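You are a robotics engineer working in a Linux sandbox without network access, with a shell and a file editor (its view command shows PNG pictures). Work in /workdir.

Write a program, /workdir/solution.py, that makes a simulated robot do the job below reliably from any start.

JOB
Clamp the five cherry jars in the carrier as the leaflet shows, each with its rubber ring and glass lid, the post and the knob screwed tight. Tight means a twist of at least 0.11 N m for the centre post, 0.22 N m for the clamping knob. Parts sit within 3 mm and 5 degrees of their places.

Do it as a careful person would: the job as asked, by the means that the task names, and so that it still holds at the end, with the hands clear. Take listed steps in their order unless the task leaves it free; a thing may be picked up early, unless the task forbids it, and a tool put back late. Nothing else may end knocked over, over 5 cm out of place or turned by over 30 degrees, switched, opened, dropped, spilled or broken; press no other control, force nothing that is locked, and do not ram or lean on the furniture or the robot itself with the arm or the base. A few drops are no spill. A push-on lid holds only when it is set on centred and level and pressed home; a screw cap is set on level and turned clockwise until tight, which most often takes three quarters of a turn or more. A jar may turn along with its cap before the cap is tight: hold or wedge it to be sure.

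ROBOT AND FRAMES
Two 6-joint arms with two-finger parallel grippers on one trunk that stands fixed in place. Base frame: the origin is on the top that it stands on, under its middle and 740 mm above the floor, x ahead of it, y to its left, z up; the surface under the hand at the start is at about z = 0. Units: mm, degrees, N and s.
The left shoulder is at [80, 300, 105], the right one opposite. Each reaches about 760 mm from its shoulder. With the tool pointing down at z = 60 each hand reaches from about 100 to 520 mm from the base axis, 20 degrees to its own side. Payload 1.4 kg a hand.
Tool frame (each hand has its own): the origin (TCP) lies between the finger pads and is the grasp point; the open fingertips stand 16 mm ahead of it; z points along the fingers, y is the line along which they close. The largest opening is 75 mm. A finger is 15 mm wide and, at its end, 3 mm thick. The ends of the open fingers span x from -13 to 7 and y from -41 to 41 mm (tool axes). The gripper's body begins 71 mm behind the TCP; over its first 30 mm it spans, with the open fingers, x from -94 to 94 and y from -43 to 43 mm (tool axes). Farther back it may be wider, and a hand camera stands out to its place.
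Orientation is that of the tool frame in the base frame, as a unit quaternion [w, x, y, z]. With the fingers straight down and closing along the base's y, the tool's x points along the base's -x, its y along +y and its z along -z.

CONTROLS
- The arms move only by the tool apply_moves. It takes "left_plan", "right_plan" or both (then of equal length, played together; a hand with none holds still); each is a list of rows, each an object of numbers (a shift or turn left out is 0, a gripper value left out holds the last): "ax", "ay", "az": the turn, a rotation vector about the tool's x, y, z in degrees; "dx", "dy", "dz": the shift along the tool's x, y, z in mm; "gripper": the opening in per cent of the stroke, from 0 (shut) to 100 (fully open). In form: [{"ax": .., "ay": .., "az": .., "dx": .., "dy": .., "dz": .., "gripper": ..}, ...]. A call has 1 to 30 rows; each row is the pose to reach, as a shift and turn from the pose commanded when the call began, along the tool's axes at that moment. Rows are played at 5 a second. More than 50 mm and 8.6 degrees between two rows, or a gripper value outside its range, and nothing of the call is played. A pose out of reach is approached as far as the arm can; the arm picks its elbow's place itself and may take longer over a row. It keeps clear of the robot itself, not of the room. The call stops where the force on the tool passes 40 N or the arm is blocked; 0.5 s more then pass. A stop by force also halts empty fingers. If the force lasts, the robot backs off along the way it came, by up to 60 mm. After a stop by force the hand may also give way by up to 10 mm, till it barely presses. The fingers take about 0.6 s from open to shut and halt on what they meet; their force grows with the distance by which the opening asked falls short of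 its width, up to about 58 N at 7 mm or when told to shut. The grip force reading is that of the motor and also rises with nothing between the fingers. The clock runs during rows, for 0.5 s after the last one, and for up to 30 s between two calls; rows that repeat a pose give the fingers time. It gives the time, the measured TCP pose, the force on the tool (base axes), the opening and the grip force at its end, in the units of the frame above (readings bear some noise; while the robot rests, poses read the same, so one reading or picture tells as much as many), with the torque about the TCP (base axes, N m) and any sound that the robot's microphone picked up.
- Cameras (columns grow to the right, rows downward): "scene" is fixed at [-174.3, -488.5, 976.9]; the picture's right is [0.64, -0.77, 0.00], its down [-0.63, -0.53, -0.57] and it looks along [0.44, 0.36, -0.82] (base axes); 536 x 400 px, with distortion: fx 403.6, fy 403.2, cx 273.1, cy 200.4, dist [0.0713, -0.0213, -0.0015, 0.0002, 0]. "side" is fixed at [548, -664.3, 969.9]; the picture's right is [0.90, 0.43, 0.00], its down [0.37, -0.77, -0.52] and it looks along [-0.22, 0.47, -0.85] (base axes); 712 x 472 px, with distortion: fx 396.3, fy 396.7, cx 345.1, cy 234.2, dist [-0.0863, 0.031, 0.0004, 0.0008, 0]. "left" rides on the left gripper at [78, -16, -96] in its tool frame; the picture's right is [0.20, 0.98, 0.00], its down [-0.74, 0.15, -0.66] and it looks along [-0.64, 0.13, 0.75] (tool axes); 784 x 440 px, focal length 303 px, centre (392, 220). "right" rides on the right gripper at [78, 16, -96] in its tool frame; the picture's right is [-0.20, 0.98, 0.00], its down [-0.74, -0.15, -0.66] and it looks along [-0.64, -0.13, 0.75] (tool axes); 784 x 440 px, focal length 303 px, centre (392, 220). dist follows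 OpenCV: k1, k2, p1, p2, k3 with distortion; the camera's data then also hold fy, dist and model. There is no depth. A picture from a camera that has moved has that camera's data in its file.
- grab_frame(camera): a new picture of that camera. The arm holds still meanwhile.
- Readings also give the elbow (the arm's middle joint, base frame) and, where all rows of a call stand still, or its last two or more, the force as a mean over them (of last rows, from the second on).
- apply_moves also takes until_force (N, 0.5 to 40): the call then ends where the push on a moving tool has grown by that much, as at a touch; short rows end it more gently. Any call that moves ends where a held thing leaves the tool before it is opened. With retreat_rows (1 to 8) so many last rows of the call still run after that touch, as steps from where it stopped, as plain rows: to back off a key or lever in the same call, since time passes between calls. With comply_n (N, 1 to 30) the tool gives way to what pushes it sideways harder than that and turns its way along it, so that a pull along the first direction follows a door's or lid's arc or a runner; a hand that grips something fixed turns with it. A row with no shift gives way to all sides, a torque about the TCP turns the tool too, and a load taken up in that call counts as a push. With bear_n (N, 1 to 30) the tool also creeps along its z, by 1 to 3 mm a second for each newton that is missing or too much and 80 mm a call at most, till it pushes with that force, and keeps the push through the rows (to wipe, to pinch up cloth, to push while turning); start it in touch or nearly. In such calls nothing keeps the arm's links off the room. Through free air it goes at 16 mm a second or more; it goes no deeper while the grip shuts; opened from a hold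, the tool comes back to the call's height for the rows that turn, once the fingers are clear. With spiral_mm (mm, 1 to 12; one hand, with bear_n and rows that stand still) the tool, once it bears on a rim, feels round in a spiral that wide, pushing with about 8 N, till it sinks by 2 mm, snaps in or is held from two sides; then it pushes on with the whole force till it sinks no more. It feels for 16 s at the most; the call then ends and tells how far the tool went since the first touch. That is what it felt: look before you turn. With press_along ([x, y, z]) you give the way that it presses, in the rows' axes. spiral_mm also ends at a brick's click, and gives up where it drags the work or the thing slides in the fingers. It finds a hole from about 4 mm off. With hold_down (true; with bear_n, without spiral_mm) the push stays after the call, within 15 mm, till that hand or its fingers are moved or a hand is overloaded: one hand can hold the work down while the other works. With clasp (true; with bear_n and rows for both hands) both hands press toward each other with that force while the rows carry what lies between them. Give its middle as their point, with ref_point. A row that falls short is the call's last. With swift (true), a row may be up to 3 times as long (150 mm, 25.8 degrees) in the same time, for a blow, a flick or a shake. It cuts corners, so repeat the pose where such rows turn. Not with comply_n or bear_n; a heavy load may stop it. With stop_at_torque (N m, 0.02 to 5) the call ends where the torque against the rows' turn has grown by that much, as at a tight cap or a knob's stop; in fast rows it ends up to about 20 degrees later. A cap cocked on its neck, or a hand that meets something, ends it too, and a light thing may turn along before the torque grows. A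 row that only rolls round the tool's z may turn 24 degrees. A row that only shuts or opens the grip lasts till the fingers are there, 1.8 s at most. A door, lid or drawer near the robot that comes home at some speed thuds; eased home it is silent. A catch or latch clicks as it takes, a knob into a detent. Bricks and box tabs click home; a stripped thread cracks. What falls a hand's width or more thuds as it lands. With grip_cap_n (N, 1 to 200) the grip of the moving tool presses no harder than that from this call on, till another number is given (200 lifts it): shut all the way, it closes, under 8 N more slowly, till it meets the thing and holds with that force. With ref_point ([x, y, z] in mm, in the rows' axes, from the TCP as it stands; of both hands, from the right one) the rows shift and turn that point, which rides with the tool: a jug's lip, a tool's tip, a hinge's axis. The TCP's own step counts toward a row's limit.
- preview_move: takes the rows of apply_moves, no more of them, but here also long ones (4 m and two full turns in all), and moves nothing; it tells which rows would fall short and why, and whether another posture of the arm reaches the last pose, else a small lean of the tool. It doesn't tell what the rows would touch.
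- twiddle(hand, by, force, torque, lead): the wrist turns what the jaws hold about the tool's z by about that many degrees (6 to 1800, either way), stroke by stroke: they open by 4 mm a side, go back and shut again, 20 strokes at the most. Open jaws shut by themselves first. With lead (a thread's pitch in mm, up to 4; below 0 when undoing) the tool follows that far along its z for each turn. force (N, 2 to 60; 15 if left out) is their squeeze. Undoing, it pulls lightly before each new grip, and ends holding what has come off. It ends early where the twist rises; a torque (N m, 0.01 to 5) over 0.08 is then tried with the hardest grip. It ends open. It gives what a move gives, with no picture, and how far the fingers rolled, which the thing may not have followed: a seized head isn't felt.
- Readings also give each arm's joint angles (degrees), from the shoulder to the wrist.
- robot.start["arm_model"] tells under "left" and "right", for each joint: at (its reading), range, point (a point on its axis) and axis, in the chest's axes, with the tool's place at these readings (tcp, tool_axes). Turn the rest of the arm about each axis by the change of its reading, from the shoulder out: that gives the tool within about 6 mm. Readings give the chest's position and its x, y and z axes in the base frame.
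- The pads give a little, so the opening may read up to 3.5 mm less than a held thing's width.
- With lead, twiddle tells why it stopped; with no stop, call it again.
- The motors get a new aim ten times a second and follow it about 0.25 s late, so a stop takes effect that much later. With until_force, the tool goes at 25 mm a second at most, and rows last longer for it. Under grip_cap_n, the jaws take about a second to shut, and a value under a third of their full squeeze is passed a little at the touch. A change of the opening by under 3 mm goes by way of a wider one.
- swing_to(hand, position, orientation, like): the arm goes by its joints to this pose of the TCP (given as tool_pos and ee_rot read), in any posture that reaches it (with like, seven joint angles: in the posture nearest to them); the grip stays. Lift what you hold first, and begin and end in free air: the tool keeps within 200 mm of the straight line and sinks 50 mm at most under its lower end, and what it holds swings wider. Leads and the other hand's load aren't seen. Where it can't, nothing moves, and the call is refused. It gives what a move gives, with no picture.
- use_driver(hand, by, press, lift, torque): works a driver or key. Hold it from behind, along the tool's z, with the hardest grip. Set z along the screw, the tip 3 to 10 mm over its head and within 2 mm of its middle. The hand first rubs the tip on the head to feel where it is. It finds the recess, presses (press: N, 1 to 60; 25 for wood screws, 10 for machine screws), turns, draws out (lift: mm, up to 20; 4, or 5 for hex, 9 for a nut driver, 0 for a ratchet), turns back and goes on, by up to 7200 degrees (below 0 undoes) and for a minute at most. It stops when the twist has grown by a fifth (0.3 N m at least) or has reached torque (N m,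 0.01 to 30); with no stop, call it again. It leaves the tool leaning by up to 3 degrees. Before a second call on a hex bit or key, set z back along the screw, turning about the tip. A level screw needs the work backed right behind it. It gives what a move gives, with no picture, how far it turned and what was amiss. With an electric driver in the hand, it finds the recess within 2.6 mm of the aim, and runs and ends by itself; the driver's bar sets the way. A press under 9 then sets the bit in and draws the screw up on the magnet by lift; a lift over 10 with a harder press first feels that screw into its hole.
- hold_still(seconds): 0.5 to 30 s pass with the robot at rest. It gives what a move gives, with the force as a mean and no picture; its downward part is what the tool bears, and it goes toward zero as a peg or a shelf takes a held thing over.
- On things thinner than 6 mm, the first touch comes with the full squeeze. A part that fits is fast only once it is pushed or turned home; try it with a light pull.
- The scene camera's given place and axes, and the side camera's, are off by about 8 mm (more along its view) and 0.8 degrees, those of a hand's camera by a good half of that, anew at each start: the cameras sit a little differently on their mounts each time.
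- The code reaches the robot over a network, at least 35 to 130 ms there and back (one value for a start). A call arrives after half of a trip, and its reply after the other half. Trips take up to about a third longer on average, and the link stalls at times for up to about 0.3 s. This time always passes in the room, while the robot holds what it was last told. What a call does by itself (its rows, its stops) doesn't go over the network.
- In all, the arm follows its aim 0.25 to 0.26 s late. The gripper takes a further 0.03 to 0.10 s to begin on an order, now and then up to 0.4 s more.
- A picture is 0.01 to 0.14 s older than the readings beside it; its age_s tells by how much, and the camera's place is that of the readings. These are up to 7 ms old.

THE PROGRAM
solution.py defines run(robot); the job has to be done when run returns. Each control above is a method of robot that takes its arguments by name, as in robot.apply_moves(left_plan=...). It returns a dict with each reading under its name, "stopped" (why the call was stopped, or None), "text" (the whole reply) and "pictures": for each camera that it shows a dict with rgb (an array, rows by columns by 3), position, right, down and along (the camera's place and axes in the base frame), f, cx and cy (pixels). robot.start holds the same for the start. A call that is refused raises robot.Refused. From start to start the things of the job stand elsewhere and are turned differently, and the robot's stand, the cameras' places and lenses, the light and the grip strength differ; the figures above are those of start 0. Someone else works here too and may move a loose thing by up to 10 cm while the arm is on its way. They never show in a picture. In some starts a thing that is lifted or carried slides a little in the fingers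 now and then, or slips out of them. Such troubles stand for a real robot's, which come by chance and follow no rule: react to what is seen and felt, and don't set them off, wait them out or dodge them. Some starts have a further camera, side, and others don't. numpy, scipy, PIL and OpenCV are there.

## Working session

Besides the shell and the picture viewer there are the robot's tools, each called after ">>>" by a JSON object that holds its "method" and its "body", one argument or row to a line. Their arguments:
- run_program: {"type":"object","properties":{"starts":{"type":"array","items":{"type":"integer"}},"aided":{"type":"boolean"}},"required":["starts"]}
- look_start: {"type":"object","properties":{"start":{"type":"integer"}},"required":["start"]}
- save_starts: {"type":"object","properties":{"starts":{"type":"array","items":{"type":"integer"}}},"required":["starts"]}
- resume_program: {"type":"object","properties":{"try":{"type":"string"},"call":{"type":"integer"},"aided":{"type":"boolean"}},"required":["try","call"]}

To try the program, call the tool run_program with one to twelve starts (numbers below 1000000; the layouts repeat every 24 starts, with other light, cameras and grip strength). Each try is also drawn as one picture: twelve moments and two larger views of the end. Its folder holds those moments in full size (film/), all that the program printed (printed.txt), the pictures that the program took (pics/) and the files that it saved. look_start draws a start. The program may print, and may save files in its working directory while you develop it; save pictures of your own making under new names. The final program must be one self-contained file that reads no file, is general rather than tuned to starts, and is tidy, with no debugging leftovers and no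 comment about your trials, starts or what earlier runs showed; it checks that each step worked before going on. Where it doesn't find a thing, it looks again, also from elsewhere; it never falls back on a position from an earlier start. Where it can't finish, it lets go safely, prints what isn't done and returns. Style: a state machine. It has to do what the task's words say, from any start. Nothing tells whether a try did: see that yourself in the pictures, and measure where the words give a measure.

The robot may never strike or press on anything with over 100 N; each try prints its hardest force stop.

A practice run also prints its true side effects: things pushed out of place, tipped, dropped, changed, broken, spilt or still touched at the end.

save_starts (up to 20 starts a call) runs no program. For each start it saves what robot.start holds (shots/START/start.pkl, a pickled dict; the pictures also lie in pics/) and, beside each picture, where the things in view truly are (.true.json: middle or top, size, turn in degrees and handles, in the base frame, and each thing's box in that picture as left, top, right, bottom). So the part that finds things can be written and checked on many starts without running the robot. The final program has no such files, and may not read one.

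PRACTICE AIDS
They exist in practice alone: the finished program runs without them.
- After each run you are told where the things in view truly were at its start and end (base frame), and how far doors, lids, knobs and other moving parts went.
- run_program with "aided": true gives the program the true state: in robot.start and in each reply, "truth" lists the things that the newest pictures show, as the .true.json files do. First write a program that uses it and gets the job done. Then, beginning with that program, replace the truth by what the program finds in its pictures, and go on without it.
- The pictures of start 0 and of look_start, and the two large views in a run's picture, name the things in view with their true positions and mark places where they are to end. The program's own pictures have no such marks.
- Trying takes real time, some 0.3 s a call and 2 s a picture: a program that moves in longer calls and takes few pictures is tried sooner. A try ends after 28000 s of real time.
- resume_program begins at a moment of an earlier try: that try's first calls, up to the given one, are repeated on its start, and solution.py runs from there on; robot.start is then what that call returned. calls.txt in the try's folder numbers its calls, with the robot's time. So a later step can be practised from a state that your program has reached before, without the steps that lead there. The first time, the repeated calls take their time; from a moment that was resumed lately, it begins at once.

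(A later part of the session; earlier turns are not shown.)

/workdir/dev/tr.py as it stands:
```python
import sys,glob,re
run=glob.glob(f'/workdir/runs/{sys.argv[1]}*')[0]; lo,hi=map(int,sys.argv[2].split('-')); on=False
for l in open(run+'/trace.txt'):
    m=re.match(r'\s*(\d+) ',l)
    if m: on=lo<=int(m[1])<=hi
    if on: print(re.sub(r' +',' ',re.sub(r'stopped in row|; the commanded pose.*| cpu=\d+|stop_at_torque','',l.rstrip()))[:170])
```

```bash
cd /workdir && for s in 76 85 78; do echo "=== $s"; grep -E "^[0-9]+ (APPROACH|STRADDLE|SEARCH)|TROUBLE|LOCATE|FORCED|GROUP" runs/026_start$s/trace.txt | cut -c1-170 | awk '/SEARCH/{n++; if(n>2) next} !/SEARCH/{n=0} {print}'; done
```

```text
=== 76
GROUP {'lid': 0.7, 'star': 1, 'ring': 0.2, 'washer': 1}
44 APPROACH post right at [472 -463 7] pitch 16 -> [327 -0 6] t=81 cpu=21
67 STRADDLE post  t=136 cpu=30
132 APPROACH jar left at [305 527 0] pitch 8 -> [392 -1 8] t=312 cpu=48
159 APPROACH jar left at [187 449 -0] pitch 0 -> [347 62 8] t=359 cpu=60
163 SEARCH jar  t=370 cpu=62
165 APPROACH jar left at [364 230 -0] pitch 0 -> [347 62 8] t=373 cpu=65
195 APPROACH jar right at [155 -63 0] pitch 0 -> [347 -64 8] t=425 cpu=76
224 APPROACH jar left at [265 218 0] pitch 0 -> [273 38 8] t=474 cpu=89
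252 APPROACH jar left at [200 351 -0] pitch 0 -> [273 -40 8] t=521 cpu=101
281 APPROACH ring left at [482 404 16] pitch 8 -> [392 -2 75] t=576 cpu=117
TROUBLE stopped in row 13 (left hand): the force on the tool passed its limit at 43 N (the readings are from after the stop); the commanded pose is now the measured one
285 APPROACH ring left at [482 404 16] pitch 8 -> [392 -2 75] t=590 cpu=123
313 APPROACH ring left at [482 244 16] pitch 0 -> [352 -47 75] t=643 cpu=138
339 APPROACH ring left at [482 324 16] pitch 8 -> [362 78 74] t=691 cpu=154
365 APPROACH ring left at [482 164 16] pitch 0 -> [286 59 74] t=738 cpu=168
391 APPROACH ring left at [482 84 16] pitch 8 -> [281 -19 74] t=784 cpu=180
393 APPROACH ring left at [483 84 16] pitch 8 -> [281 -21 74] t=790 cpu=182
418 APPROACH lid left at [221 -183 -0] pitch 16 -> [402 10 77] t=832 cpu=198
FORCED DROP lid [402 10 110]
TROUBLE dropped
435 SEARCH lid  t=864 cpu=204
437 SEARCH lid  t=866 cpu=204
LOCATE lid 3 True [403 10 74] tilt 2 fallen
441 APPROACH lid right at [324 -364 -0] pitch 0 -> [354 -50 77] t=875 cpu=213
466 APPROACH lid right at [217 -472 0] pitch 8 -> [281 -21 76] t=923 cpu=224
492 APPROACH lid left at [120 26 -0] pitch 8 -> [286 57 76] t=973 cpu=237
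FORCED DROP lid [205 44 96]
TROUBLE dropped
507 SEARCH lid  t=997 cpu=241
509 SEARCH lid  t=999 cpu=242
LOCATE lid 3 True [202 42 0] tilt 0 flat
514 APPROACH lid left at [202 42 0] pitch 10 -> [286 57 76] t=1022 cpu=249
549 APPROACH lid right at [369 -245 -0] pitch 24 -> [362 76 76] t=1091 cpu=263
FORCED DROP lid [362 76 89]
TROUBLE dropped
569 SEARCH lid  t=1121 cpu=268
572 SEARCH lid  t=1130 cpu=269
LOCATE lid 3 True [360 76 75] tilt 1 fallen
577 APPROACH lid left at [360 74 75] pitch 10 -> [362 76 76] FALLEN tilt 5 t=1153 cpu=278
609 APPROACH star right at [596 -237 -0] pitch 24 -> [337 15 89] t=1204 cpu=292
FORCED DROP star [337 15 152]
TROUBLE dropped
627 SEARCH star  t=1234 cpu=298
630 SEARCH star  t=1243 cpu=299
LOCATE star 3 True [365 3 90] tilt 0 fallen
635 APPROACH star left at [365 3 90] pitch 16 -> [337 15 89] FALLEN tilt 0 t=1268 cpu=309
668 APPROACH washer right at [418 -161 0] pitch 16 -> [337 15 112] t=1322 cpu=320
FORCED DROP washer [385 -49 127]
TROUBLE dropped
683 SEARCH washer  t=1345 cpu=325
685 SEARCH washer  t=1347 cpu=326
LOCATE washer 3 True [485 148 9] tilt 50 fallen
688 SEARCH washer  t=1351 cpu=335
691 SEARCH washer  t=1369 cpu=339
LOCATE washer 5 True [468 141 18] tilt 62 fallen
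696 SEARCH washer  t=1384 cpu=351
LOCATE washer 5 True [473 75 25] tilt 59 fallen
699 APPROACH washer left at [474 75 26] pitch 60 -> TUMBLE FALLEN tilt 55 t=1396 cpu=358
TROUBLE the washer is not where it was
710 APPROACH washer left at [465 69 20] pitch 75 -> TUMBLE FALLEN tilt 69 t=1418 cpu=362
TROUBLE stopped in row 16 (left hand): the force on the tool passed its limit at 42 N (the readings are from after the stop); the commanded pose is now the measured one
719 APPROACH washer left at [471 64 25] pitch 52 -> [337 15 112] FALLEN tilt 40 t=1432 cpu=366
TROUBLE a pose is out of reach
727 APPROACH washer left at [479 69 28] pitch 60 -> TUMBLE FALLEN tilt 54 t=1445 cpu=370
TROUBLE the washer is not where it was
737 SEARCH washer  t=1459 cpu=377
739 SEARCH washer  t=1467 cpu=381
LOCATE washer 3 False [472 82 19] tilt 59 fallen
741 SEARCH washer  t=1478 cpu=384
LOCATE washer 4 True [474 100 44] tilt 53 fallen
744 APPROACH washer left at [475 100 45] pitch 75 -> TUMBLE FALLEN tilt 58 t=1485 cpu=391
TROUBLE the washer is not where it was
752 SEARCH washer  t=1502 cpu=394
755 SEARCH washer  t=1511 cpu=395
LOCATE washer 3 True [444 131 58] tilt 52 fallen
759 APPROACH washer left at [441 131 56] pitch 60 -> TUMBLE FALLEN tilt 55 t=1522 cpu=402
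TROUBLE the washer is not where it was
770 APPROACH washer left at [437 131 58] pitch 60 -> TUMBLE FALLEN tilt 54 t=1543 cpu=407
TROUBLE the washer is not where it was
780 APPROACH washer left at [429 128 84] pitch 75 -> TUMBLE FALLEN tilt 59 t=1556 cpu=411
783 APPROACH washer left at [411 124 96] pitch 60 -> TUMBLE FALLEN tilt 53 t=1562 cpu=414
786 APPROACH washer left at [408 126 108] pitch 60 -> TUMBLE FALLEN tilt 55 t=1567 cpu=418
TROUBLE the washer is not where it was
796 APPROACH washer left at [404 139 102] pitch 60 -> TUMBLE FALLEN tilt 52 t=1582 cpu=423
797 APPROACH washer left at [410 154 113] pitch 75 -> TUMBLE FALLEN tilt 55 t=1582 cpu=426
800 SEARCH washer  t=1591 cpu=427
803 SEARCH washer  t=1600 cpu=428
LOCATE washer 3 False [408 155 117] tilt 55 fallen
808 SEARCH washer  t=1617 cpu=431
LOCATE washer 4 False [408 155 117] tilt 55 fallen
811 SEARCH washer  t=1629 cpu=435
LOCATE washer 5 True [484 211 8] tilt 29 fallen
815 APPROACH washer left at [483 207 8] pitch 52 -> [337 15 112] FALLEN tilt 28 t=1639 cpu=442
817 SEARCH washer  t=1649 cpu=443
819 SEARCH washer  t=1653 cpu=443
LOCATE washer 3 False [483 207 8] tilt 28 fallen
824 SEARCH washer  t=1668 cpu=446
LOCATE washer 4 True [477 232 12] tilt 41 fallen
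828 APPROACH washer left at [477 231 12] pitch 38 -> [337 15 112] FALLEN tilt 32 t=1686 cpu=452
830 SEARCH washer  t=1689 cpu=452
=== 85
GROUP {'post': 0.7, 'washer': 1, 'knob': 1, 'star': 0.6, 'lid': 0.15}
44 APPROACH post right at [468 -717 7] pitch 38 -> [259 -278 6] t=76 cpu=25
46 APPROACH post right at [468 -717 7] pitch 38 -> [259 -278 6] t=102 cpu=26
TROUBLE the post does not go on
TROUBLE the post does not go on
155 APPROACH post right at [309 -460 0] pitch 0 -> [260 -278 6] t=250 cpu=71
177 STRADDLE post  t=286 cpu=82
241 APPROACH jar right at [114 -104 0] pitch 10 -> [204 -312 8] t=452 cpu=100
269 APPROACH jar right at [175 10 0] pitch 0 -> [211 -235 8] t=497 cpu=113
297 APPROACH jar right at [279 9 -0] pitch 0 -> [326 -284 8] t=548 cpu=125
326 APPROACH jar left at [268 190 0] pitch 0 -> SPOT[150 0 0] t=599 cpu=139
351 APPROACH jar right at [149 0 0] pitch 0 -> [287 -218 8] t=638 cpu=147
380 APPROACH jar left at [535 12 0] pitch 38 -> SPOT[230 -60 0] t=689 cpu=160
405 APPROACH jar right at [231 -64 0] pitch 0 -> [275 -343 8] t=730 cpu=170
435 APPROACH ring right at [426 -96 16] pitch 0 -> [204 -312 75] t=790 cpu=189
460 APPROACH ring right at [428 -176 16] pitch 0 -> [208 -237 74] t=834 cpu=205
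486 APPROACH ring right at [423 -16 16] pitch 0 -> [273 -344 74] t=879 cpu=218
512 APPROACH ring right at [421 64 16] pitch 24 -> [284 -220 74] t=925 cpu=233
538 APPROACH ring left at [418 144 16] pitch 0 -> SPOT[230 -60 0] t=974 cpu=247
566 APPROACH ring right at [230 -60 0] pitch 8 -> [327 -285 75] t=1025 cpu=258
590 APPROACH lid right at [197 -472 -0] pitch 0 -> [202 -313 76] t=1060 cpu=270
617 APPROACH lid right at [307 -560 -0] pitch 0 -> [210 -235 76] t=1105 cpu=283
644 APPROACH lid right at [6 -480 -0] pitch 0 -> [275 -343 76] t=1156 cpu=295
670 APPROACH lid right at [248 -658 -0] pitch 0 -> [326 -286 76] t=1198 cpu=304
696 APPROACH lid right at [146 -729 0] pitch 0 -> [286 -219 76] t=1238 cpu=312
FORCED DROP lid [286 -218 92]
TROUBLE dropped
715 SEARCH lid  t=1268 cpu=317
717 SEARCH lid  t=1272 cpu=318
LOCATE lid 3 True [286 -217 76] tilt 0 fallen
720 APPROACH star right at [461 -580 0] pitch 16 -> [259 -279 89] t=1278 cpu=324
FORCED DROP star [356 -361 151]
TROUBLE dropped
737 SEARCH star  t=1311 cpu=328
739 SEARCH star  t=1314 cpu=329
LOCATE star 3 True [389 -390 0] tilt 0 flat
742 APPROACH star right at [390 -390 0] pitch 8 -> [259 -279 89] t=1319 cpu=338
778 APPROACH washer right at [382 -468 -0] pitch 8 -> [259 -279 112] t=1383 cpu=349
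FORCED DROP washer [259 -279 156]
TROUBLE dropped
795 SEARCH washer  t=1408 cpu=353
797 SEARCH washer  t=1410 cpu=354
LOCATE washer 3 True [379 -114 45] tilt 41 fallen
802 APPROACH washer right at [379 -114 45] pitch 38 -> [260 -279 112] FALLEN tilt 41 t=1429 cpu=359
804 SEARCH washer  t=1432 cpu=360
807 SEARCH washer  t=1440 cpu=360
LOCATE washer 3 False [379 -114 45] tilt 41 fallen
812 SEARCH washer  t=1454 cpu=364
LOCATE washer 4 True [442 -63 17] tilt 56 fallen
815 APPROACH washer right at [442 -66 18] pitch 60 -> TUMBLE FALLEN tilt 51 t=1462 cpu=372
819 APPROACH washer right at [437 -75 28] pitch 60 -> TUMBLE FALLEN tilt 53 t=1474 cpu=376
822 APPROACH washer right at [431 -71 38] pitch 60 -> TUMBLE FALLEN tilt 55 t=1480 cpu=379
TROUBLE the fingers missed the washer
834 APPROACH washer right at [426 -73 43] pitch 60 -> TUMBLE FALLEN tilt 53 t=1496 cpu=385
TROUBLE the fingers missed the washer
847 APPROACH washer right at [423 -68 38] pitch 60 -> TUMBLE FALLEN tilt 53 t=1514 cpu=390
TROUBLE the fingers missed the washer
860 APPROACH washer right at [424 -68 38] pitch 60 -> TUMBLE FALLEN tilt 53 t=1533 cpu=396
TROUBLE the washer is not where it was
868 APPROACH washer right at [412 -64 51] pitch 60 -> TUMBLE FALLEN tilt 54 t=1545 cpu=402
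TROUBLE the washer is not where it was
878 APPROACH washer right at [407 -62 54] pitch 60 -> TUMBLE FALLEN tilt 52 t=1559 cpu=407
881 APPROACH washer right at [404 -52 63] pitch 60 -> TUMBLE FALLEN tilt 56 t=1564 cpu=411
TROUBLE the washer is not where it was
892 APPROACH washer left at [386 -60 68] pitch 52 -> [260 -279 112] FALLEN tilt 53 t=1584 cpu=416
894 SEARCH washer  t=1588 cpu=417
897 SEARCH washer  t=1597 cpu=417
LOCATE washer 3 True [452 -84 3] tilt 53 fallen
904 APPROACH washer right at [452 -82 3] pitch 75 -> TUMBLE FALLEN tilt 57 t=1616 cpu=425
908 SEARCH washer  t=1626 cpu=432
910 SEARCH washer  t=1636 cpu=437
914 APPROACH washer right at [452 -82 4] pitch 75 -> TUMBLE FALLEN tilt 57 t=1657 cpu=440
TROUBLE the washer is not where it was
923 SEARCH washer  t=1670 cpu=441
925 SEARCH washer  t=1673 cpu=442
LOCATE washer 3 True [439 66 13] tilt 38 fallen
929 APPROACH washer left at [439 66 13] pitch 38 -> SPOT[230 -60 0] FALLEN tilt 38 t=1684 cpu=447
931 SEARCH washer  t=1692 cpu=447
933 SEARCH washer  t=1696 cpu=448
LOCATE washer 3 False [439 66 13] tilt 38 fallen
939 SEARCH washer  t=1716 cpu=451
LOCATE washer 4 False [439 66 13] tilt 38 fallen
941 SEARCH washer  t=1723 cpu=454
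LOCATE washer 5 False [439 66 13] tilt 38 fallen
944 SEARCH washer  t=1730 cpu=457
LOCATE washer 5 False [439 66 13] tilt 38 fallen
946 SEARCH washer  t=1736 cpu=460
LOCATE washer 5 True [449 161 5] tilt 34 fallen
950 APPROACH washer left at [448 161 3] pitch 31 -> SPOT[230 -60 0] FALLEN tilt 32 t=1754 cpu=466
952 SEARCH washer  t=1757 cpu=467
=== 78
GROUP {'post': 1, 'ring': 0.6, 'jar': 0.1, 'knob': 1}
44 APPROACH post right at [526 -167 7] pitch 45 -> [258 270 6] t=76 cpu=26
48 APPROACH post right at [526 -166 7] pitch 45 -> [258 270 6] t=108 cpu=29
FORCED DROP post [258 270 41]
TROUBLE dropped
64 SEARCH post  t=133 cpu=32
67 SEARCH post  t=142 cpu=33
LOCATE post 3 True [274 263 6] tilt 0 fallen
72 APPROACH post left at [273 261 7] pitch 0 -> [258 270 6] FALLEN tilt 0 t=160 cpu=38
94 STRADDLE post  t=194 cpu=49
158 APPROACH jar left at [110 650 -0] pitch 20 -> [194 289 8] t=357 cpu=65
FORCED DROP jar [194 289 48]
TROUBLE dropped
176 SEARCH jar  t=389 cpu=71
179 SEARCH jar  t=398 cpu=71
LOCATE jar 3 True [190 311 21] tilt 60 fallen
183 APPROACH jar left at [186 312 23] pitch 31 -> [194 289 8] FALLEN tilt 61 t=416 cpu=81
185 APPROACH jar left at [198 309 23] pitch 24 -> [194 289 8] FALLEN tilt 69 t=421 cpu=85
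TROUBLE the arm falls short of a pose
TROUBLE the jar does not go on
263 APPROACH jar left at [271 79 0] pitch 20 -> [194 289 8] t=542 cpu=120
TROUBLE the jar does not go on
TROUBLE the jar does not go on
378 APPROACH jar left at [273 87 0] pitch 20 -> [194 289 8] t=711 cpu=183
405 APPROACH jar left at [311 441 -0] pitch 0 -> [221 216 8] t=763 cpu=198
432 APPROACH jar left at [156 433 -0] pitch 0 -> [298 218 8] t=814 cpu=214
458 APPROACH jar left at [401 564 0] pitch 10 -> [256 336 8] t=858 cpu=227
486 APPROACH jar left at [574 581 0] pitch 45 -> SPOT[310 460 0] t=906 cpu=241
512 APPROACH jar left at [309 460 0] pitch 0 -> [320 293 8] t=944 cpu=249
540 APPROACH ring left at [482 333 16] pitch 0 -> [194 288 74] t=992 cpu=264
566 APPROACH ring left at [482 413 16] pitch 8 -> [220 216 74] t=1037 cpu=279
FORCED DROP ring [396 300 95]
TROUBLE dropped
582 SEARCH ring  t=1064 cpu=283
584 SEARCH ring  t=1066 cpu=284
LOCATE ring 3 True [433 332 0] tilt 0 flat
587 APPROACH ring left at [433 332 0] pitch 0 -> [220 216 74] t=1073 cpu=292
TROUBLE stopped in row 3 (left hand): the force on the tool passed its limit at 49 N (the readings are from after the stop); the commanded pose is now the measured one
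599 APPROACH ring left at [429 332 -7] pitch 0 -> [220 216 74] t=1101 cpu=299
TROUBLE the fingers missed the ring
612 APPROACH ring left at [429 332 0] pitch 0 -> [220 216 74] t=1123 cpu=305
637 APPROACH ring left at [483 493 16] pitch 8 -> [256 336 74] t=1161 cpu=318
FORCED DROP ring [425 419 92]
TROUBLE dropped
654 SEARCH ring  t=1188 cpu=321
656 SEARCH ring  t=1190 cpu=322
LOCATE ring 3 True [465 446 14] tilt 22 fallen
659 APPROACH ring left at [465 448 13] pitch 0 -> [256 336 74] FALLEN tilt 23 t=1195 cpu=331
683 APPROACH ring left at [483 573 16] pitch 10 -> [298 219 74] t=1240 cpu=342
FORCED DROP ring [307 224 119]
TROUBLE dropped
703 SEARCH ring  t=1278 cpu=347
705 SEARCH ring  t=1283 cpu=348
LOCATE ring 3 True [366 244 5] tilt 12 fallen
710 APPROACH ring left at [366 244 6] pitch 8 -> [298 219 74] FALLEN tilt 12 t=1305 cpu=356
734 APPROACH ring left at [483 653 16] pitch 31 -> SPOT[310 460 0] t=1341 cpu=371
736 APPROACH ring left at [483 653 16] pitch 31 -> SPOT[310 460 0] t=1351 cpu=377
760 APPROACH ring left at [310 461 0] pitch 0 -> [320 293 74] t=1387 cpu=384
785 APPROACH lid left at [160 95 -0] pitch 0 -> [194 288 76] t=1424 cpu=397
811 APPROACH lid left at [121 -76 0] pitch 0 -> [220 216 76] t=1466 cpu=410
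837 APPROACH lid left at [332 -36 -0] pitch 0 -> [256 336 76] t=1507 cpu=418
862 APPROACH lid left at [331 -125 -0] pitch 16 -> [320 293 76] t=1548 cpu=427
887 APPROACH lid left at [192 -190 0] pitch 16 -> [299 219 76] t=1585 cpu=435
912 APPROACH star left at [464 -18 0] pitch 24 -> [258 270 89] t=1619 cpu=441
945 APPROACH washer left at [503 144 0] pitch 16 -> [258 270 112] t=1665 cpu=450
973 APPROACH knob left at [422 192 -0] pitch 8 -> [258 270 122] t=1702 cpu=457
FORCED DROP knob [258 270 141]
TROUBLE dropped
992 SEARCH knob  t=1726 cpu=461
994 SEARCH knob  t=1728 cpu=462
LOCATE knob 3 False [255 271 0] tilt 0 fallen
997 SEARCH knob  t=1737 cpu=465
LOCATE knob 4 False [255 271 0] tilt 0 fallen
1000 SEARCH knob  t=1749 cpu=469
LOCATE knob 5 False [255 271 0] tilt 0 fallen
1002 SEARCH knob  t=1756 cpu=473
LOCATE knob 5 False [255 271 0] tilt 0 fallen
1005 SEARCH knob  t=1769 cpu=478
LOCATE knob 5 False [255 271 0] tilt 0 fallen
1008 SEARCH knob  t=1783 cpu=482
LOCATE knob 5 False [255 271 0] tilt 0 fallen
1010 SEARCH knob  t=1791 cpu=488
LOCATE knob 5 False [255 271 0] tilt 0 fallen
1012 SEARCH knob  t=1800 cpu=493
LOCATE knob 5 True [258 227 21] tilt 92 fallen
1015 SEARCH knob  t=1808 cpu=503
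1018 SEARCH knob  t=1826 cpu=509
LOCATE knob 5 False [258 227 21] tilt 92 fallen
1055 SEARCH knob  t=1992 cpu=584
LOCATE knob 5 False [258 227 21] tilt 92 fallen
1057 SEARCH knob  t=1999 cpu=588
LOCATE knob 5 False [258 227 21] tilt 92 fallen
1060 SEARCH knob  t=2011 cpu=593
LOCATE knob 5 False [258 227 21] tilt 92 fallen
1063 SEARCH knob  t=2025 cpu=599
LOCATE knob 5 False [258 227 21] tilt 92 fallen
1066 SEARCH knob  t=2040 cpu=604
LOCATE knob 5 False [258 227 21] tilt 92 fallen
1069 SEARCH knob  t=2055 cpu=608
LOCATE knob 5 False [258 227 21] tilt 92 fallen
1071 SEARCH knob  t=2063 cpu=613
LOCATE knob 5 True [126 12 2] tilt 7 fallen
1076 APPROACH knob left at [126 13 3] pitch 16 -> [258 270 122] FALLEN tilt 13 t=2087 cpu=619
TROUBLE the knob does not go on
TROUBLE the knob does not go on
1184 APPROACH knob left at [178 39 -0] pitch 8 -> [258 270 122] t=2215 cpu=649
1209 SEARCH knob  t=2250 cpu=656
1211 SEARCH knob  t=2254 cpu=656
```

```bash
cd /workdir && python dev/tr.py 026_start76 268-292 | cut -c1-260; ls runs/026_start76 | grep -E "02[78]"; cat dev/show.py; cat tmp/q1.py
```

```text
 268 10r rel[2.2 -2.0 37.5] tilt 0.4 yaw -58 F[1 -3 -2] Tz 0.02 gap 55.3/40
 269 LOOK seen rel[3.5 -2.5 37.0] tilt 0.7 yaw -58 cllJwJjllP inhand[0.3 0.1 -0.6 0.0 -0.1 0.2]
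 270 5r rel[-0.3 -0.4 20.7] tilt 0.2 yaw -58 F[1 -3 -2] Tz 0.00 gap 55.3/39
 271 LOOK seen rel[0.0 -0.5 20.8] tilt 0.3 yaw -58 clllJwJjlP inhand[0.3 0.1 -0.6 0.0 -0.1 0.2]
271 SEAT jar t=562
 272 4r rel[0.1 1.0 16.9] tilt 0.2 yaw -58 F[0 -0 -2] Tz 0.01 gap 55.3/39
 273 3r rel[-0.3 -0.0 15.3] tilt 0.1 yaw -58 F[1 -2 -1] Tz -0.02 gap 55.3/39
 274 4r rel[-0.9 -0.1 10.8] tilt 0.1 yaw -58 F[1 -1 -1] Tz 0.01 gap 55.3/39
 275 3r rel[-0.7 0.2 8.2] tilt 0.2 yaw -58 F[1 -0 -3] Tz 0.01 gap 55.3/40
 276 3r rel[-0.3 0.2 4.1] tilt 0.2 yaw -58 F[0 -0 -2] Tz 0.00 gap 55.3/40
 277 3r rel[-0.9 0.5 0.5] tilt 0.4 yaw -57 F[-1 2 -0] Tz 0.00 gap 55.3/40
 278 LOOK seen rel[-0.4 0.4 0.9] tilt 0.4 yaw -58 clllJwJjlP inhand[0.3 0.1 -0.6 -0.0 -0.1 0.2]
278 RELEASE jar t=572
 279 2r rel[-2.1 0.4 1.7] tilt 0.8 yaw -57 F[-0 0 -0] Tz -0.08 gap 66.4/0
 280 8r rel[0.0 -0.0 0.0] tilt 0.0 yaw 0 F[-1 1 -1] Tz -0.01 gap 66.4/0
280 CHECK jar t=576
 281 LOOK seen rel[-0.5 0.1 0.4] tilt 0.0 yaw -0 clllJwJjlP
OFFSET True [0.5 0.4 0.0 0.0] [273 -38 46]y149t0
281 CHOOSE t=576
281 APPROACH ring left at [482 404 16] pitch 8 -> [392 -2 75] t=576
 282 28r hand[-142.0 -403.8 103.0 -3.1 -4.6 -161.4] F[-3 1 0] Tz 0.02 gap 18.3/0 STOP 13 (left hand): the force on the tool passed its limit at 43 N (the readings are fro
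TROUBLE 13 (left hand): the force on the tool passed its limit at 43 N (the readings are from after the stop)
282 RECOVER ring t=586
 283 2r rel[89.6 405.6 -59.0] tilt 0.1 yaw -179 F[-4 -1 0] Tz -0.02 gap 28.0/0 stops so far: 1, the hardest at 43 N
 284 11r rel[89.6 405.6 -59.0] tilt 0.1 yaw -179 F[0 -1 -1] Tz 0.01 gap 28.3/0 stops so far: 1, the hardest at 43 N
 285 LOOK UNSEEN rel[89.6 405.6 -59.0] tilt 0.1 yaw -179 lllwks
285 CHOOSE t=590
285 APPROACH ring left at [482 404 16] pitch 8 -> [392 -2 75] t=590
 286 20r hand[-0.0 -97.4 66.3 -2.9 -0.5 -35.5] F[1 -0 1] Tz -0.01 gap 19.3/0 stops so far: 1, the hardest at 43 N
 287 LOOK seen hand[-0.2 -98.4 66.7 -2.8 -0.5 -35.5] rrrr
 288 7r hand[-1.4 0.5 39.4 -0.3 -0.1 0.1] F[-1 -1 0] Tz -0.01 gap 19.3/0 stops so far: 1, the hardest at 43 N
 289 LOOK seen hand[-1.4 -0.6 39.6 -0.4 -0.2 0.1] rr
289 GRASP ring t=603
 290 6r hand[1.2 0.4 10.7 -0.1 0.1 0.0] F[-0 0 2] Tz -0.03 gap 19.3/0 stops so far: 1, the hardest at 43 N
 291 LOOK seen hand[1.2 0.8 11.0 -0.1 0.0 0.1] rr
 292 4r hand[-0.6 -0.1 1.3 -0.1 0.0 0.1] F[3 1 7] Tz 0.01 gap 19.2/0 stops so far: 1, the hardest at 43 N
ck0271_seat.pkl
ck0278_release.pkl
ck0280_check.pkl
ck0281_approach.pkl
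ck0281_choose.pkl
ck0282_recover.pkl
ck0285_approach.pkl
ck0285_choose.pkl
ck0289_grasp.pkl
look0271.pkl
look0278.pkl
look0281.pkl
look0285.pkl
look0287.pkl
look0289.pkl
exec(open('dev/load.py').read())
def replay(f,scale=1,box=(0,0,784,440),do=True,raw=False):
    sc,h,s,tag=undump(f)[:4]; s=unpack(s); arm=sc.arms[h]; pic=sc.picture_of(arm,s)
    if do: sc.follow(arm,pic)
    x0,y0,x1,y1=box; im=cv2.resize(s,None,fx=scale,fy=scale,interpolation=cv2.INTER_CUBIC)
    view=inv(arm.pose@arm.mount)
    for t in sc.things*(not raw):
        T=view@t.pose
        if T[2,3]<-50 or norm(T[:3,3])>500: continue
        o=Outline(pic,t.kind,T,[(u.kind,view@u.pose) for u in sc.things if u is not t and norm(u.at-t.at)<150])
        if len(o.points): draw(im,o,scale,(0,255,255) if t.seen else (255,0,255))
    return lab(im[int(y0*scale):int(y1*scale),int(x0*scale):int(x1*scale)],f'{f[-8:-4]} {tag}')
if __name__=='__main__':
    run=glob.glob(f'runs/{sys.argv[1]}*')[0]; fs=sorted(glob.glob(run+'/look*.pkl'))
    a=sys.argv[2]; raw='r' in a; a=a.strip('r')
    if '-' in a: lo,hi=map(int,a.split('-')); fs=[f for f in fs if lo<=int(f[-8:-4])<=hi]
    elif a!='all': fs=[f for f in fs if int(f[-8:-4]) in map(int,a.split(','))]
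    scale=float(sys.argv[3]) if len(sys.argv)>3 else 1; box=eval(sys.argv[4]) if len(sys.argv)>4 else (150,0,650,400)
    sheet([replay(f,scale,box,raw=raw) for f in fs],max(int(1620/((box[2]-box[0])*scale)),1),'tmp/a.png'); print([f[-8:-4] for f in fs])
exec(open('dev/load.py').read())
import sys,re
run=sys.argv[1]; lo,hi=map(int,sys.argv[2].split('-'))
L=pickle.load(open(f'runs/{run}/log.pkl','rb'))
for n,k,kw,r in L:
    if lo<=n<=hi and k=='apply_moves':
        h='left' if 'left_plan' in kw else 'right'
        rows=kw[h+'_plan']
        more=[l for l in r['text'].split('\n') if not l.startswith(('left_','right_','chest','time','left joints','right joints','truth'))]
        read = shift(*r[h + "_tool_pos"]); read[:3, :3] = Rotation.from_quat(np.roll(r[h + "_ee_rot"], -1)).as_matrix()
        print(n,h,len(rows),'last',np.round([rows[-1][a] for a in ROW_KEYS],1),'pos',r[h+'_tool_pos'],'q',np.round(joints_of(h,r[h+'_joint angles']),1),'ik',np.round(inverse(h,read),1),'F',r[h+'_force'])
        print('     ',' | '.join(more)[:500])
```

```bash
cd /workdir && python dev/tr.py 026_start85 44-177 | cut -c1-200
```

```text
44 CHOOSE t=76
44 APPROACH post right at [468 -717 7] pitch 38 -> [259 -278 6] t=76
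 45 9r hand[-36.9 41.1 118.7 -0.5 -2.1 -2.8] F[1 1 1] Tz -0.05 gap 43.0/0
 46 LOOK seen hand[-37.6 41.1 119.2 -0.0 -2.2 -30.0] p
46 CHOOSE t=102
46 APPROACH post right at [468 -717 7] pitch 38 -> [259 -278 6] t=102
 47 3r hand[-32.4 35.2 113.1 -0.8 -2.0 12.8] F[-3 3 -2] Tz 0.02 gap 43.0/0
 48 LOOK seen hand[-32.2 35.1 113.7 -0.9 -2.1 12.7] p
 49 6r hand[0.4 1.1 39.1 0.1 0.3 0.1] F[1 -2 2] Tz 0.02 gap 43.0/0
 50 LOOK seen hand[0.5 0.2 37.9 -0.1 0.5 0.6] p
50 GRASP post t=108
 51 6r hand[-0.2 0.1 9.3 0.1 0.3 -0.1] F[-1 2 -0] Tz 0.02 gap 43.0/0
 52 LOOK seen hand[-0.0 -0.3 8.5 0.1 0.4 -0.0] sp
 53 4r hand[-1.3 -1.0 -2.6 0.4 0.3 -0.4] F[3 -3 0] Tz 0.00 gap 43.0/0
 54 LOOK seen hand[-0.2 0.1 -3.3 0.4 0.3 -0.4] sp
 55 3r hand[0.3 0.3 0.9 -0.2 -0.4 0.1] F[4 -2 1] Tz -0.01 gap 43.0/0
 56 2r hand[-0.5 1.8 0.3 0.1 -0.3 0.2] F[3 -2 1] Tz 0.05 gap 17.8/53
 57 5r rel[-318.4 -365.6 26.8] tilt 0.8 yaw -40 F[-4 3 -3] Tz 0.00 gap 17.8/52
 58 LOOK seen rel[-318.4 -366.2 27.0] tilt 1.3 yaw -39 sp inhand[-1.4 -0.5 1.9 -0.4 1.4 -0.1]
58 CARRY post t=117
 59 22r rel[-40.8 -75.3 53.5] tilt 6.1 yaw 55 F[2 -2 -1] Tz 0.01 gap 17.8/53
 60 LOOK seen rel[-41.0 -74.9 53.1] tilt 6.1 yaw 55 rrrjckp inhand[-1.4 -0.5 1.8 -0.5 1.4 -0.3]
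 61 6r rel[-0.5 -1.2 34.5] tilt 0.4 yaw 72 F[1 -1 -0] Tz -0.01 gap 17.6/53
 62 LOOK seen rel[0.0 -0.5 34.9] tilt 0.4 yaw 72 rjjjckp inhand[-1.4 -0.5 1.8 -0.6 1.4 -0.4]
 63 6r rel[-0.1 2.2 15.1] tilt 0.3 yaw 72 F[2 -1 -1] Tz 0.01 gap 17.6/53
 64 LOOK seen rel[-0.4 2.1 15.1] tilt 0.3 yaw 72 rjckp inhand[-1.4 -0.5 1.8 -0.6 1.4 -0.4]
64 SEAT post t=128
 65 4r rel[-0.8 -0.2 11.2] tilt 0.2 yaw 72 F[-0 0 -1] Tz -0.06 gap 17.6/53
 66 3r rel[1.0 -1.1 10.5] tilt 0.2 yaw 72 F[1 -1 -1] Tz -0.01 gap 17.6/52
 67 4r rel[2.7 -0.8 5.4] tilt 0.5 yaw 72 F[1 -1 -2] Tz 0.03 gap 17.6/53
 68 LOOK seen rel[3.3 -0.9 5.5] tilt 0.5 yaw 72 jckp inhand[-1.4 -0.5 1.8 -0.7 1.5 -0.4]
 69 4r rel[3.3 0.2 12.4] tilt 0.4 yaw 72 F[-0 0 -4] Tz 0.00 gap 17.6/52
 70 LOOK seen rel[3.1 0.1 12.5] tilt 0.3 yaw 72 rjckp inhand[-1.4 -0.5 1.8 -0.7 1.5 -0.5]
 71 3r rel[-0.3 -0.7 11.4] tilt 0.3 yaw 72 F[-0 2 -3] Tz 0.00 gap 17.6/53
 72 3r rel[-0.2 0.1 11.1] tilt 0.2 yaw 72 F[1 -1 -1] Tz -0.02 gap 17.6/53
 73 4r rel[0.2 1.9 7.3] tilt 0.5 yaw 72 F[-3 -2 12] Tz 0.01 gap 17.6/53
 74 LOOK seen rel[-0.2 1.2 8.2] tilt 0.4 yaw 72 jckp inhand[-1.4 -0.5 1.7 -0.8 1.6 -0.5]
 75 4r rel[0.1 -0.1 11.5] tilt 0.2 yaw 72 F[-1 0 -2] Tz 0.00 gap 17.6/53
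 76 LOOK seen rel[0.4 0.9 10.9] tilt 0.3 yaw 72 jckp inhand[-1.4 -0.5 1.7 -0.8 1.6 -0.6]
 77 3r rel[-0.2 0.4 10.3] tilt 0.6 yaw 72 F[-1 1 -2] Tz 0.01 gap 17.6/53
 78 4r rel[-0.1 1.4 7.9] tilt 0.0 yaw 72 F[-3 -3 11] Tz 0.00 gap 17.6/53
 79 LOOK seen rel[-0.3 0.7 8.2] tilt 0.1 yaw 72 jckp inhand[-1.4 -0.5 1.7 -0.9 1.6 -0.7]
 80 4r rel[-0.6 -0.4 12.5] tilt 0.3 yaw 72 F[0 -1 -4] Tz -0.03 gap 17.6/53
 81 LOOK seen rel[-0.7 -0.0 11.9] tilt 0.2 yaw 72 jckp inhand[-1.4 -0.5 1.7 -0.9 1.7 -0.7]
 82 3r rel[-1.4 -0.2 10.8] tilt 0.3 yaw 72 F[-2 2 -3] Tz 0.00 gap 17.6/53
 83 3r rel[1.2 0.6 11.0] tilt 0.2 yaw 72 F[-0 -1 -2] Tz -0.01 gap 17.6/53
 84 4r rel[0.4 0.3 7.7] tilt 0.1 yaw 72 F[-1 -2 12] Tz 0.03 gap 17.6/53
 85 LOOK seen rel[0.7 0.3 8.3] tilt 0.1 yaw 72 jckp inhand[-1.4 -0.5 1.7 -1.0 1.7 -0.7]
 86 4r rel[1.9 -2.3 12.4] tilt 0.7 yaw 72 F[-1 1 -3] Tz -0.02 gap 17.6/53
 87 LOOK seen rel[1.4 -2.0 11.9] tilt 0.5 yaw 72 ckp inhand[-1.4 -0.5 1.7 -1.0 1.7 -0.7]
 88 3r rel[-1.2 -0.0 11.3] tilt 0.1 yaw 72 F[1 0 -2] Tz -0.01 gap 17.6/53
 89 3r rel[-0.2 1.6 10.5] tilt 0.1 yaw 72 F[1 -1 -1] Tz 0.00 gap 17.6/53
 90 4r rel[-0.5 3.5 7.3] tilt 0.3 yaw 72 F[-2 -3 13] Tz 0.02 gap 17.6/53
 91 LOOK seen rel[-0.5 3.0 8.3] tilt 0.2 yaw 72 jckp inhand[-1.4 -0.5 1.7 -1.0 1.7 -0.8]
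 92 4r rel[0.2 -0.7 12.6] tilt 0.0 yaw 72 F[-2 -0 -3] Tz 0.01 gap 17.6/53
 93 LOOK seen rel[0.3 -0.1 11.6] tilt 0.1 yaw 72 jckp inhand[-1.4 -0.5 1.6 -1.0 1.7 -0.8]
 94 3r rel[-1.5 -1.1 10.9] tilt 0.2 yaw 72 F[-0 1 -2] Tz 0.05 gap 17.6/53
 95 3r rel[-0.4 0.0 10.8] tilt 0.2 yaw 72 F[-0 -1 -2] Tz 0.02 gap 17.6/53
 96 4r rel[-0.0 2.0 7.2] tilt 0.5 yaw 72 F[-3 -3 13] Tz -0.02 gap 17.6/53
 97 LOOK seen rel[-0.3 1.5 8.3] tilt 0.4 yaw 72 ckp inhand[-1.4 -0.5 1.6 -1.0 1.8 -0.8]
 98 4r rel[0.2 -0.3 11.4] tilt 0.3 yaw 72 F[-1 1 -3] Tz 0.02 gap 17.6/53
 99 LOOK seen rel[0.2 -0.1 10.5] tilt 0.4 yaw 72 ckp inhand[-1.4 -0.5 1.6 -1.0 1.8 -0.8]
TROUBLE the post does not go on
99 RECOVER post t=171
 100 5r rel[0.9 -1.6 31.7] tilt 0.3 yaw 72 F[-0 0 -3] Tz 0.01 gap 17.6/53
 101 LOOK seen rel[0.8 -1.4 31.4] tilt 0.3 yaw 72 rjjjckp inhand[-1.4 -0.5 1.6 -1.0 1.8 -0.8]
101 CARRY post t=174
 102 4r rel[-1.8 9.7 47.3] tilt 3.9 yaw 66 F[-0 -1 -1] Tz 0.01 gap 17.6/53
 103 LOOK seen rel[-2.0 9.6 47.5] tilt 3.8 yaw 66 rrjjjckp inhand[-1.4 -0.5 1.6 -1.1 1.8 -0.8]
 104 26r rel[1.2 3.7 33.5] tilt 1.2 yaw -28 F[-1 0 -1] Tz 0.02 gap 17.6/53
 105 LOOK seen rel[0.7 4.1 33.7] tilt 1.3 yaw -28 rcllwkp inhand[-1.4 -0.5 1.6 -1.1 1.8 -0.8]
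 106 6r rel[-1.3 -0.1 15.3] tilt 0.1 yaw -29 F[0 0 -1] Tz -0.01 gap 17.6/53
 107 LOOK seen rel[-0.8 0.3 15.2] tilt 0.2 yaw -29 rclkp inhand[-1.4 -0.5 1.6 -1.1 1.8 -0.8]
107 SEAT post t=186
 108 4r rel[0.3 -0.1 9.6] tilt 0.2 yaw -28 F[1 -0 -2] Tz 0.02 gap 17.6/53
 109 3r rel[0.9 -0.8 10.2] tilt 0.2 yaw -29 F[-1 -1 -3] Tz 0.00 gap 17.6/53
 110 4r rel[-1.0 -0.6 7.8] tilt 0.1 yaw -29 F[-5 2 10] Tz -0.01 gap 17.6/53
 111 LOOK seen rel[-0.3 -0.5 8.4] tilt 0.2 yaw -29 rclkp inhand[-1.4 -0.5 1.6 -1.1 1.9 -0.8]
 112 4r rel[0.0 -1.6 12.8] tilt 0.1 yaw -29 F[1 -1 -3] Tz 0.01 gap 17.6/53
 113 LOOK seen rel[-0.6 -1.4 12.4] tilt 0.1 yaw -29 rclkp inhand[-1.4 -0.5 1.6 -1.1 1.9 -0.8]
 114 3r rel[0.1 -0.4 12.6] tilt 0.1 yaw -29 F[1 1 -0] Tz 0.01 gap 17.6/53
 115 3r rel[-0.8 0.6 9.6] tilt 0.1 yaw -29 F[0 0 -2] Tz -0.02 gap 17.6/53
 116 4r rel[-1.2 0.0 7.7] tilt 0.5 yaw -28 F[-3 1 14] Tz -0.03 gap 17.6/53
 117 LOOK seen rel[-1.0 -0.2 8.4] tilt 0.4 yaw -28 rclkp inhand[-1.4 -0.5 1.6 -1.1 1.9 -0.9]
 118 4r rel[0.6 -1.6 12.1] tilt 0.5 yaw -29 F[-1 -0 -3] Tz -0.03 gap 17.6/53
 119 LOOK seen rel[0.7 -1.4 11.5] tilt 0.3 yaw -29 rclkp inhand[-1.4 -0.5 1.6 -1.1 1.9 -0.9]
 120 3r rel[-1.1 -0.2 11.4] tilt 0.2 yaw -29 F[-1 0 -4] Tz 0.00 gap 17.6/53
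 121 4r rel[-1.5 1.2 8.1] tilt 0.1 yaw -29 F[-2 2 10] Tz 0.01 gap 17.6/53
 122 LOOK seen rel[-2.1 0.6 8.4] tilt 0.1 yaw -29 rclkp inhand[-1.4 -0.5 1.6 -1.1 1.9 -0.9]
 123 4r rel[-1.1 -0.8 12.6] tilt 0.3 yaw -29 F[-0 -1 -4] Tz 0.00 gap 17.6/53
 124 LOOK seen rel[-0.9 -0.2 12.2] tilt 0.2 yaw -29 rclkp inhand[-1.4 -0.5 1.6 -1.1 2.0 -0.8]
 125 3r rel[-0.2 0.6 10.8] tilt 0.5 yaw -29 F[-1 -1 -4] Tz 0.02 gap 17.6/53
 126 4r rel[-0.5 0.5 7.8] tilt 0.1 yaw -29 F[-3 0 11] Tz 0.01 gap 17.6/53
 127 LOOK seen rel[-0.6 0.2 8.4] tilt 0.2 yaw -29 rclkp inhand[-1.4 -0.5 1.6 -1.1 2.0 -0.8]
 128 4r rel[1.2 -1.9 12.5] tilt 0.4 yaw -29 F[-0 1 -3] Tz 0.00 gap 17.6/53
 129 LOOK seen rel[1.6 -1.2 11.9] tilt 0.3 yaw -29 rclkp inhand[-1.4 -0.5 1.6 -1.1 2.0 -0.8]
 130 3r rel[1.0 0.6 11.4] tilt 0.2 yaw -29 F[1 0 -1] Tz -0.02 gap 17.6/53
 131 3r rel[-0.2 1.9 10.3] tilt 0.2 yaw -29 F[2 0 -1] Tz -0.06 gap 17.6/53
 132 4r rel[-2.2 1.7 7.8] tilt 0.4 yaw -29 F[-2 2 13] Tz -0.01 gap 17.6/53
 133 LOOK seen rel[-1.5 1.3 8.4] tilt 0.2 yaw -28 rclkp inhand[-1.4 -0.5 1.6 -1.1 2.0 -0.8]
 134 4r rel[0.5 0.7 11.3] tilt 0.2 yaw -29 F[-0 -1 -3] Tz -0.01 gap 17.6/53
 135 LOOK seen rel[-0.7 0.6 10.9] tilt 0.3 yaw -29 rclkp inhand[-1.4 -0.5 1.6 -1.1 2.0 -0.8]
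 136 3r rel[-1.2 -0.6 12.2] tilt 0.1 yaw -29 F[0 1 -2] Tz -0.01 gap 17.6/53
 137 3r rel[-0.7 -0.5 11.5] tilt 0.3 yaw -29 F[-1 -0 -2] Tz 0.02 gap 17.6/53
 138 4r rel[-1.2 -1.1 7.6] tilt 0.6 yaw -29 F[-5 3 13] Tz 0.00 gap 17.6/53
 139 LOOK seen rel[-0.3 -0.8 8.4] tilt 0.6 yaw -29 rclkp inhand[-1.4 -0.5 1.6 -1.1 2.0 -0.8]
 140 4r rel[1.1 -2.1 12.3] tilt 0.5 yaw -29 F[0 0 -3] Tz -0.01 gap 17.6/53
 141 LOOK seen rel[0.9 -1.6 11.7] tilt 0.3 yaw -29 rclkp inhand[-1.4 -0.5 1.6 -1.1 2.0 -0.8]
TROUBLE the post does not go on
141 RECOVER post t=229
 142 5r rel[1.1 -2.3 31.8] tilt 0.4 yaw -29 F[-1 -1 -3] Tz 0.00 gap 17.6/53
 143 LOOK seen rel[1.2 -2.1 31.6] tilt 0.4 yaw -29 rcllwkp inhand[-1.4 -0.5 1.6 -1.1 2.0 -0.8]
143 CARRY post t=232
 144 13r rel[62.5 -9.1 47.5] tilt 13.9 yaw -41 F[-0 0 -1] Tz -0.05 gap 17.6/53
 145 LOOK seen rel[63.2 -8.6 48.1] tilt 14.2 yaw -41 rllwkssp inhand[-1.4 -0.5 1.6 -1.1 2.1 -0.8]
 146 10r rel[-1.4 -0.7 26.0] tilt 0.2 yaw -7 F[-0 0 -2] Tz -0.06 gap 17.6/53
 147 LOOK seen rel[-0.3 -1.2 25.9] tilt 0.3 yaw -7 clwksp inhand[-1.4 -0.5 1.6 -1.1 2.1 -0.8]
 148 6r rel[0.8 0.1 6.7] tilt 0.4 yaw -7 F[-0 -0 -1] Tz -0.04 gap 17.6/53
 149 LOOK seen rel[0.6 0.3 6.8] tilt 0.3 yaw -7 clwksp inhand[-1.4 -0.5 1.6 -1.1 2.1 -0.8]
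149 SEAT post t=242
 150 4r rel[-0.4 0.4 1.5] tilt 0.1 yaw -7 F[0 1 -1] Tz 0.01 gap 17.6/53
 151 3r rel[-0.1 -0.4 -1.1] tilt 0.3 yaw -7 F[-0 -0 3] Tz 0.03 gap 17.6/53
 152 LOOK seen rel[0.2 -0.5 -1.1] tilt 0.2 yaw -7 clwksp inhand[-1.4 -0.5 1.6 -1.1 2.1 -0.8]
152 RELEASE post t=246
 153 2r rel[-0.9 -2.6 -1.2] tilt 0.6 yaw -7 F[0 -1 0] Tz -0.05 gap 28.6/0
 154 5r rel[-0.9 -2.6 0.0] tilt 0.0 yaw -7 F[-0 -0 -1] Tz 0.01 gap 28.6/0
154 CHECK post t=250
 155 LOOK seen rel[-0.3 0.8 0.0] tilt 0.0 yaw 3 clwksp
155 CHOOSE t=250
155 APPROACH post right at [309 -460 0] pitch 0 -> [260 -278 6] t=250
 156 LOOK seen hand[3.0 -1.2 24.2 30.6 -29.4 -51.4] clwksp
 157 23r hand[0.9 1.2 41.3 0.7 -0.5 0.1] F[2 0 1] Tz 0.00 gap 42.6/0
 158 LOOK seen hand[1.4 1.8 40.8 0.8 -0.7 0.1] rrjclwksp
158 GRASP post t=258
 159 6r hand[-1.0 0.1 11.2 0.1 0.5 0.2] F[-0 0 0] Tz 0.03 gap 42.6/0
 160 LOOK seen hand[-1.1 -0.1 11.3 0.1 0.4 0.2] jclwsp
 161 4r hand[0.5 -1.1 0.3 -0.1 -0.1 0.2] F[0 -0 1] Tz 0.00 gap 42.6/0
 162 LOOK seen hand[0.4 -0.9 0.1 -0.1 -0.0 0.2] jclwsp
 163 2r hand[-0.7 -0.8 -1.1 -0.0 -0.1 0.2] F[-2 0 -0] Tz -0.01 gap 17.8/53
 164 5r rel[-146.7 -116.9 17.1] tilt 0.1 yaw 44 F[0 -1 -3] Tz 0.01 gap 17.8/53
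 165 LOOK seen rel[-146.7 -117.0 16.5] tilt 0.6 yaw 37 rjclwsp inhand[-0.5 -0.1 -1.1 -0.0 -0.7 7.3]
165 CARRY post t=266
 166 13r rel[-63.6 -51.5 49.7] tilt 0.7 yaw -14 F[2 -0 -3] Tz 0.04 gap 17.8/53
 167 LOOK seen rel[-63.5 -53.2 49.4] tilt 1.1 yaw -14 rrrrclwsp inhand[-0.3 -0.0 -1.2 0.0 -0.8 7.3]
 168 10r rel[0.5 1.6 36.2] tilt 0.6 yaw -50 F[2 -2 -1] Tz -0.02 gap 17.8/53
 169 LOOK seen rel[0.2 0.3 35.6] tilt 0.5 yaw -50 rrclllwksp inhand[-0.4 0.0 -1.1 0.1 -0.8 7.3]
 170 6r rel[-1.2 0.5 14.4] tilt 0.2 yaw -51 F[1 0 -1] Tz -0.03 gap 17.8/53
 171 LOOK seen rel[-0.4 1.0 14.6] tilt 0.2 yaw -50 rrclllwksp inhand[-0.3 0.0 -1.2 0.1 -0.9 7.2]
171 SEAT post t=278
 172 4r rel[-0.1 -0.4 11.2] tilt 0.2 yaw -51 F[1 0 -1] Tz -0.03 gap 17.8/53
 173 4r rel[0.0 0.4 6.4] tilt 0.1 yaw -51 F[2 -0 4] Tz 0.00 gap 17.8/53
 174 LOOK seen rel[-0.1 0.4 6.6] tilt 0.1 yaw -50 rrclllwksp inhand[-0.3 0.1 -1.2 0.1 -0.9 7.0]
174 RELEASE post t=282
 175 2r rel[-0.4 1.8 5.7] tilt 0.3 yaw -50 F[-0 -0 1] Tz 0.00 gap 28.8/0
 176 5r rel[-0.0 -0.0 5.7] tilt 0.0 yaw -50 F[-0 0 0] Tz 0.01 gap 28.8/0
176 CHECK post t=286
 177 LOOK seen rel[-0.0 -0.0 5.5] tilt 0.2 yaw -50 rrclllwksp
OFFSET True [0.0 5.5 0.2 0.0]
177 CHOOSE t=286
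177 STRADDLE post t=286
```

```bash
cd /workdir && for f in runs/0{1,2}*/trace.txt; do grep -B3 -E "STOP.*left the tool" $f | awk -v f=$f '/^[0-9]+ [A-Z]+ /{st=$0} /left the tool/{print substr(f,6,12), "|", st, "|", substr($0,1,150)}'; done | cut -c1-220
```

```text
015_start0/t |  |   61 2r hand[-1.2 -1.5 -1.1 -0.1 0.1 -2.5] F[-2 -1 0] Tz -0.01 gap 44.3/1 STOP stopped in row 2 (left hand): the held thing left the tool; the command
015_start33/ |  |   61 2r hand[-0.3 -3.1 -2.1 0.2 -0.3 -3.1] F[3 2 1] Tz -0.02 gap 44.0/0 STOP stopped in row 2 (left hand): the held thing left the tool; the commanded
020_start28/ |  |   345 2r hand[1.7 1.9 1.5 0.5 -0.7 0.1] F[-0 -1 0] Tz 0.00 gap 0.0/13 STOP stopped in row 2 (left hand): the held thing left the tool; the commanded p
020_start28/ | 576 CARRY lid  t=1198 cpu=230 |   577 23r rel[68.9 148.3 54.9] tilt 19.2 yaw -121 F[-0 1 0] Tz 0.01 gap 24.8/0 STOP stopped in row 9 (left hand): the held thing left the tool; the co
020_start32/ | 239 CARRY jar  t=518 cpu=92 |   240 23r rel[-354.0 176.0 96.3] tilt 0.5 yaw 45 F[2 0 2] Tz 0.01 gap 9.0/0 STOP stopped in row 11 (left hand): the held thing left the tool; the comm
025_start48/ | 62 SEAT post  t=127 cpu=28 |   64 3r rel[0.9 -1.5 9.4] tilt 0.1 yaw 51 F[1 -1 -0] Tz -0.01 gap 0.0/45 STOP stopped in row 1 (right hand): the held thing left the tool; the command
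025_start53/ | 362 CARRY ring  t=725 cpu=145 |   363 17r rel[-7.0 70.6 93.3] tilt 11.2 yaw -31 F[-1 -1 -1] Tz 0.03 gap 0.0/42 STOP stopped in row 17 (right hand): the held thing left the tool; the 
025_start53/ | 691 CARRY star  t=1282 cpu=278 |   692 14r rel[7.9 -92.1 103.3] tilt 0.8 yaw 72 F[2 1 2] Tz 0.02 gap 0.0/0 STOP stopped in row 14 (right hand): the held thing left the tool; the comma
025_start59/ |  |   511 5r rel[175.8 477.6 -58.8] tilt 0.3 yaw 142 F[-1 1 -0] Tz 0.01 gap 26.6/0 STOP stopped in row 5 (right hand): the held thing left the tool; the c
025_start68/ | 165 CARRY jar  t=364 cpu=60 |   166 8r rel[25.4 -61.6 78.0] tilt 0.2 yaw -154 F[-1 0 -1] Tz -0.04 gap 14.0/0 STOP stopped in row 8 (left hand): the held thing left the tool; the co
025_start68/ | 506 CARRY ring  t=1027 cpu=302 |   507 20r rel[-50.2 70.0 69.0] tilt 12.0 yaw -15 F[-1 -0 -1] Tz 0.00 gap 0.0/42 STOP stopped in row 20 (left hand): the held thing left the tool; the 
026_start82/ | 459 CARRY ring  t=937 cpu=224 |   460 19r rel[163.4 -65.4 39.0] tilt 12.0 yaw 33 F[-1 0 -0] Tz -0.06 gap 0.0/0 STOP stopped in row 17 (left hand): the held thing left the tool; the c
```

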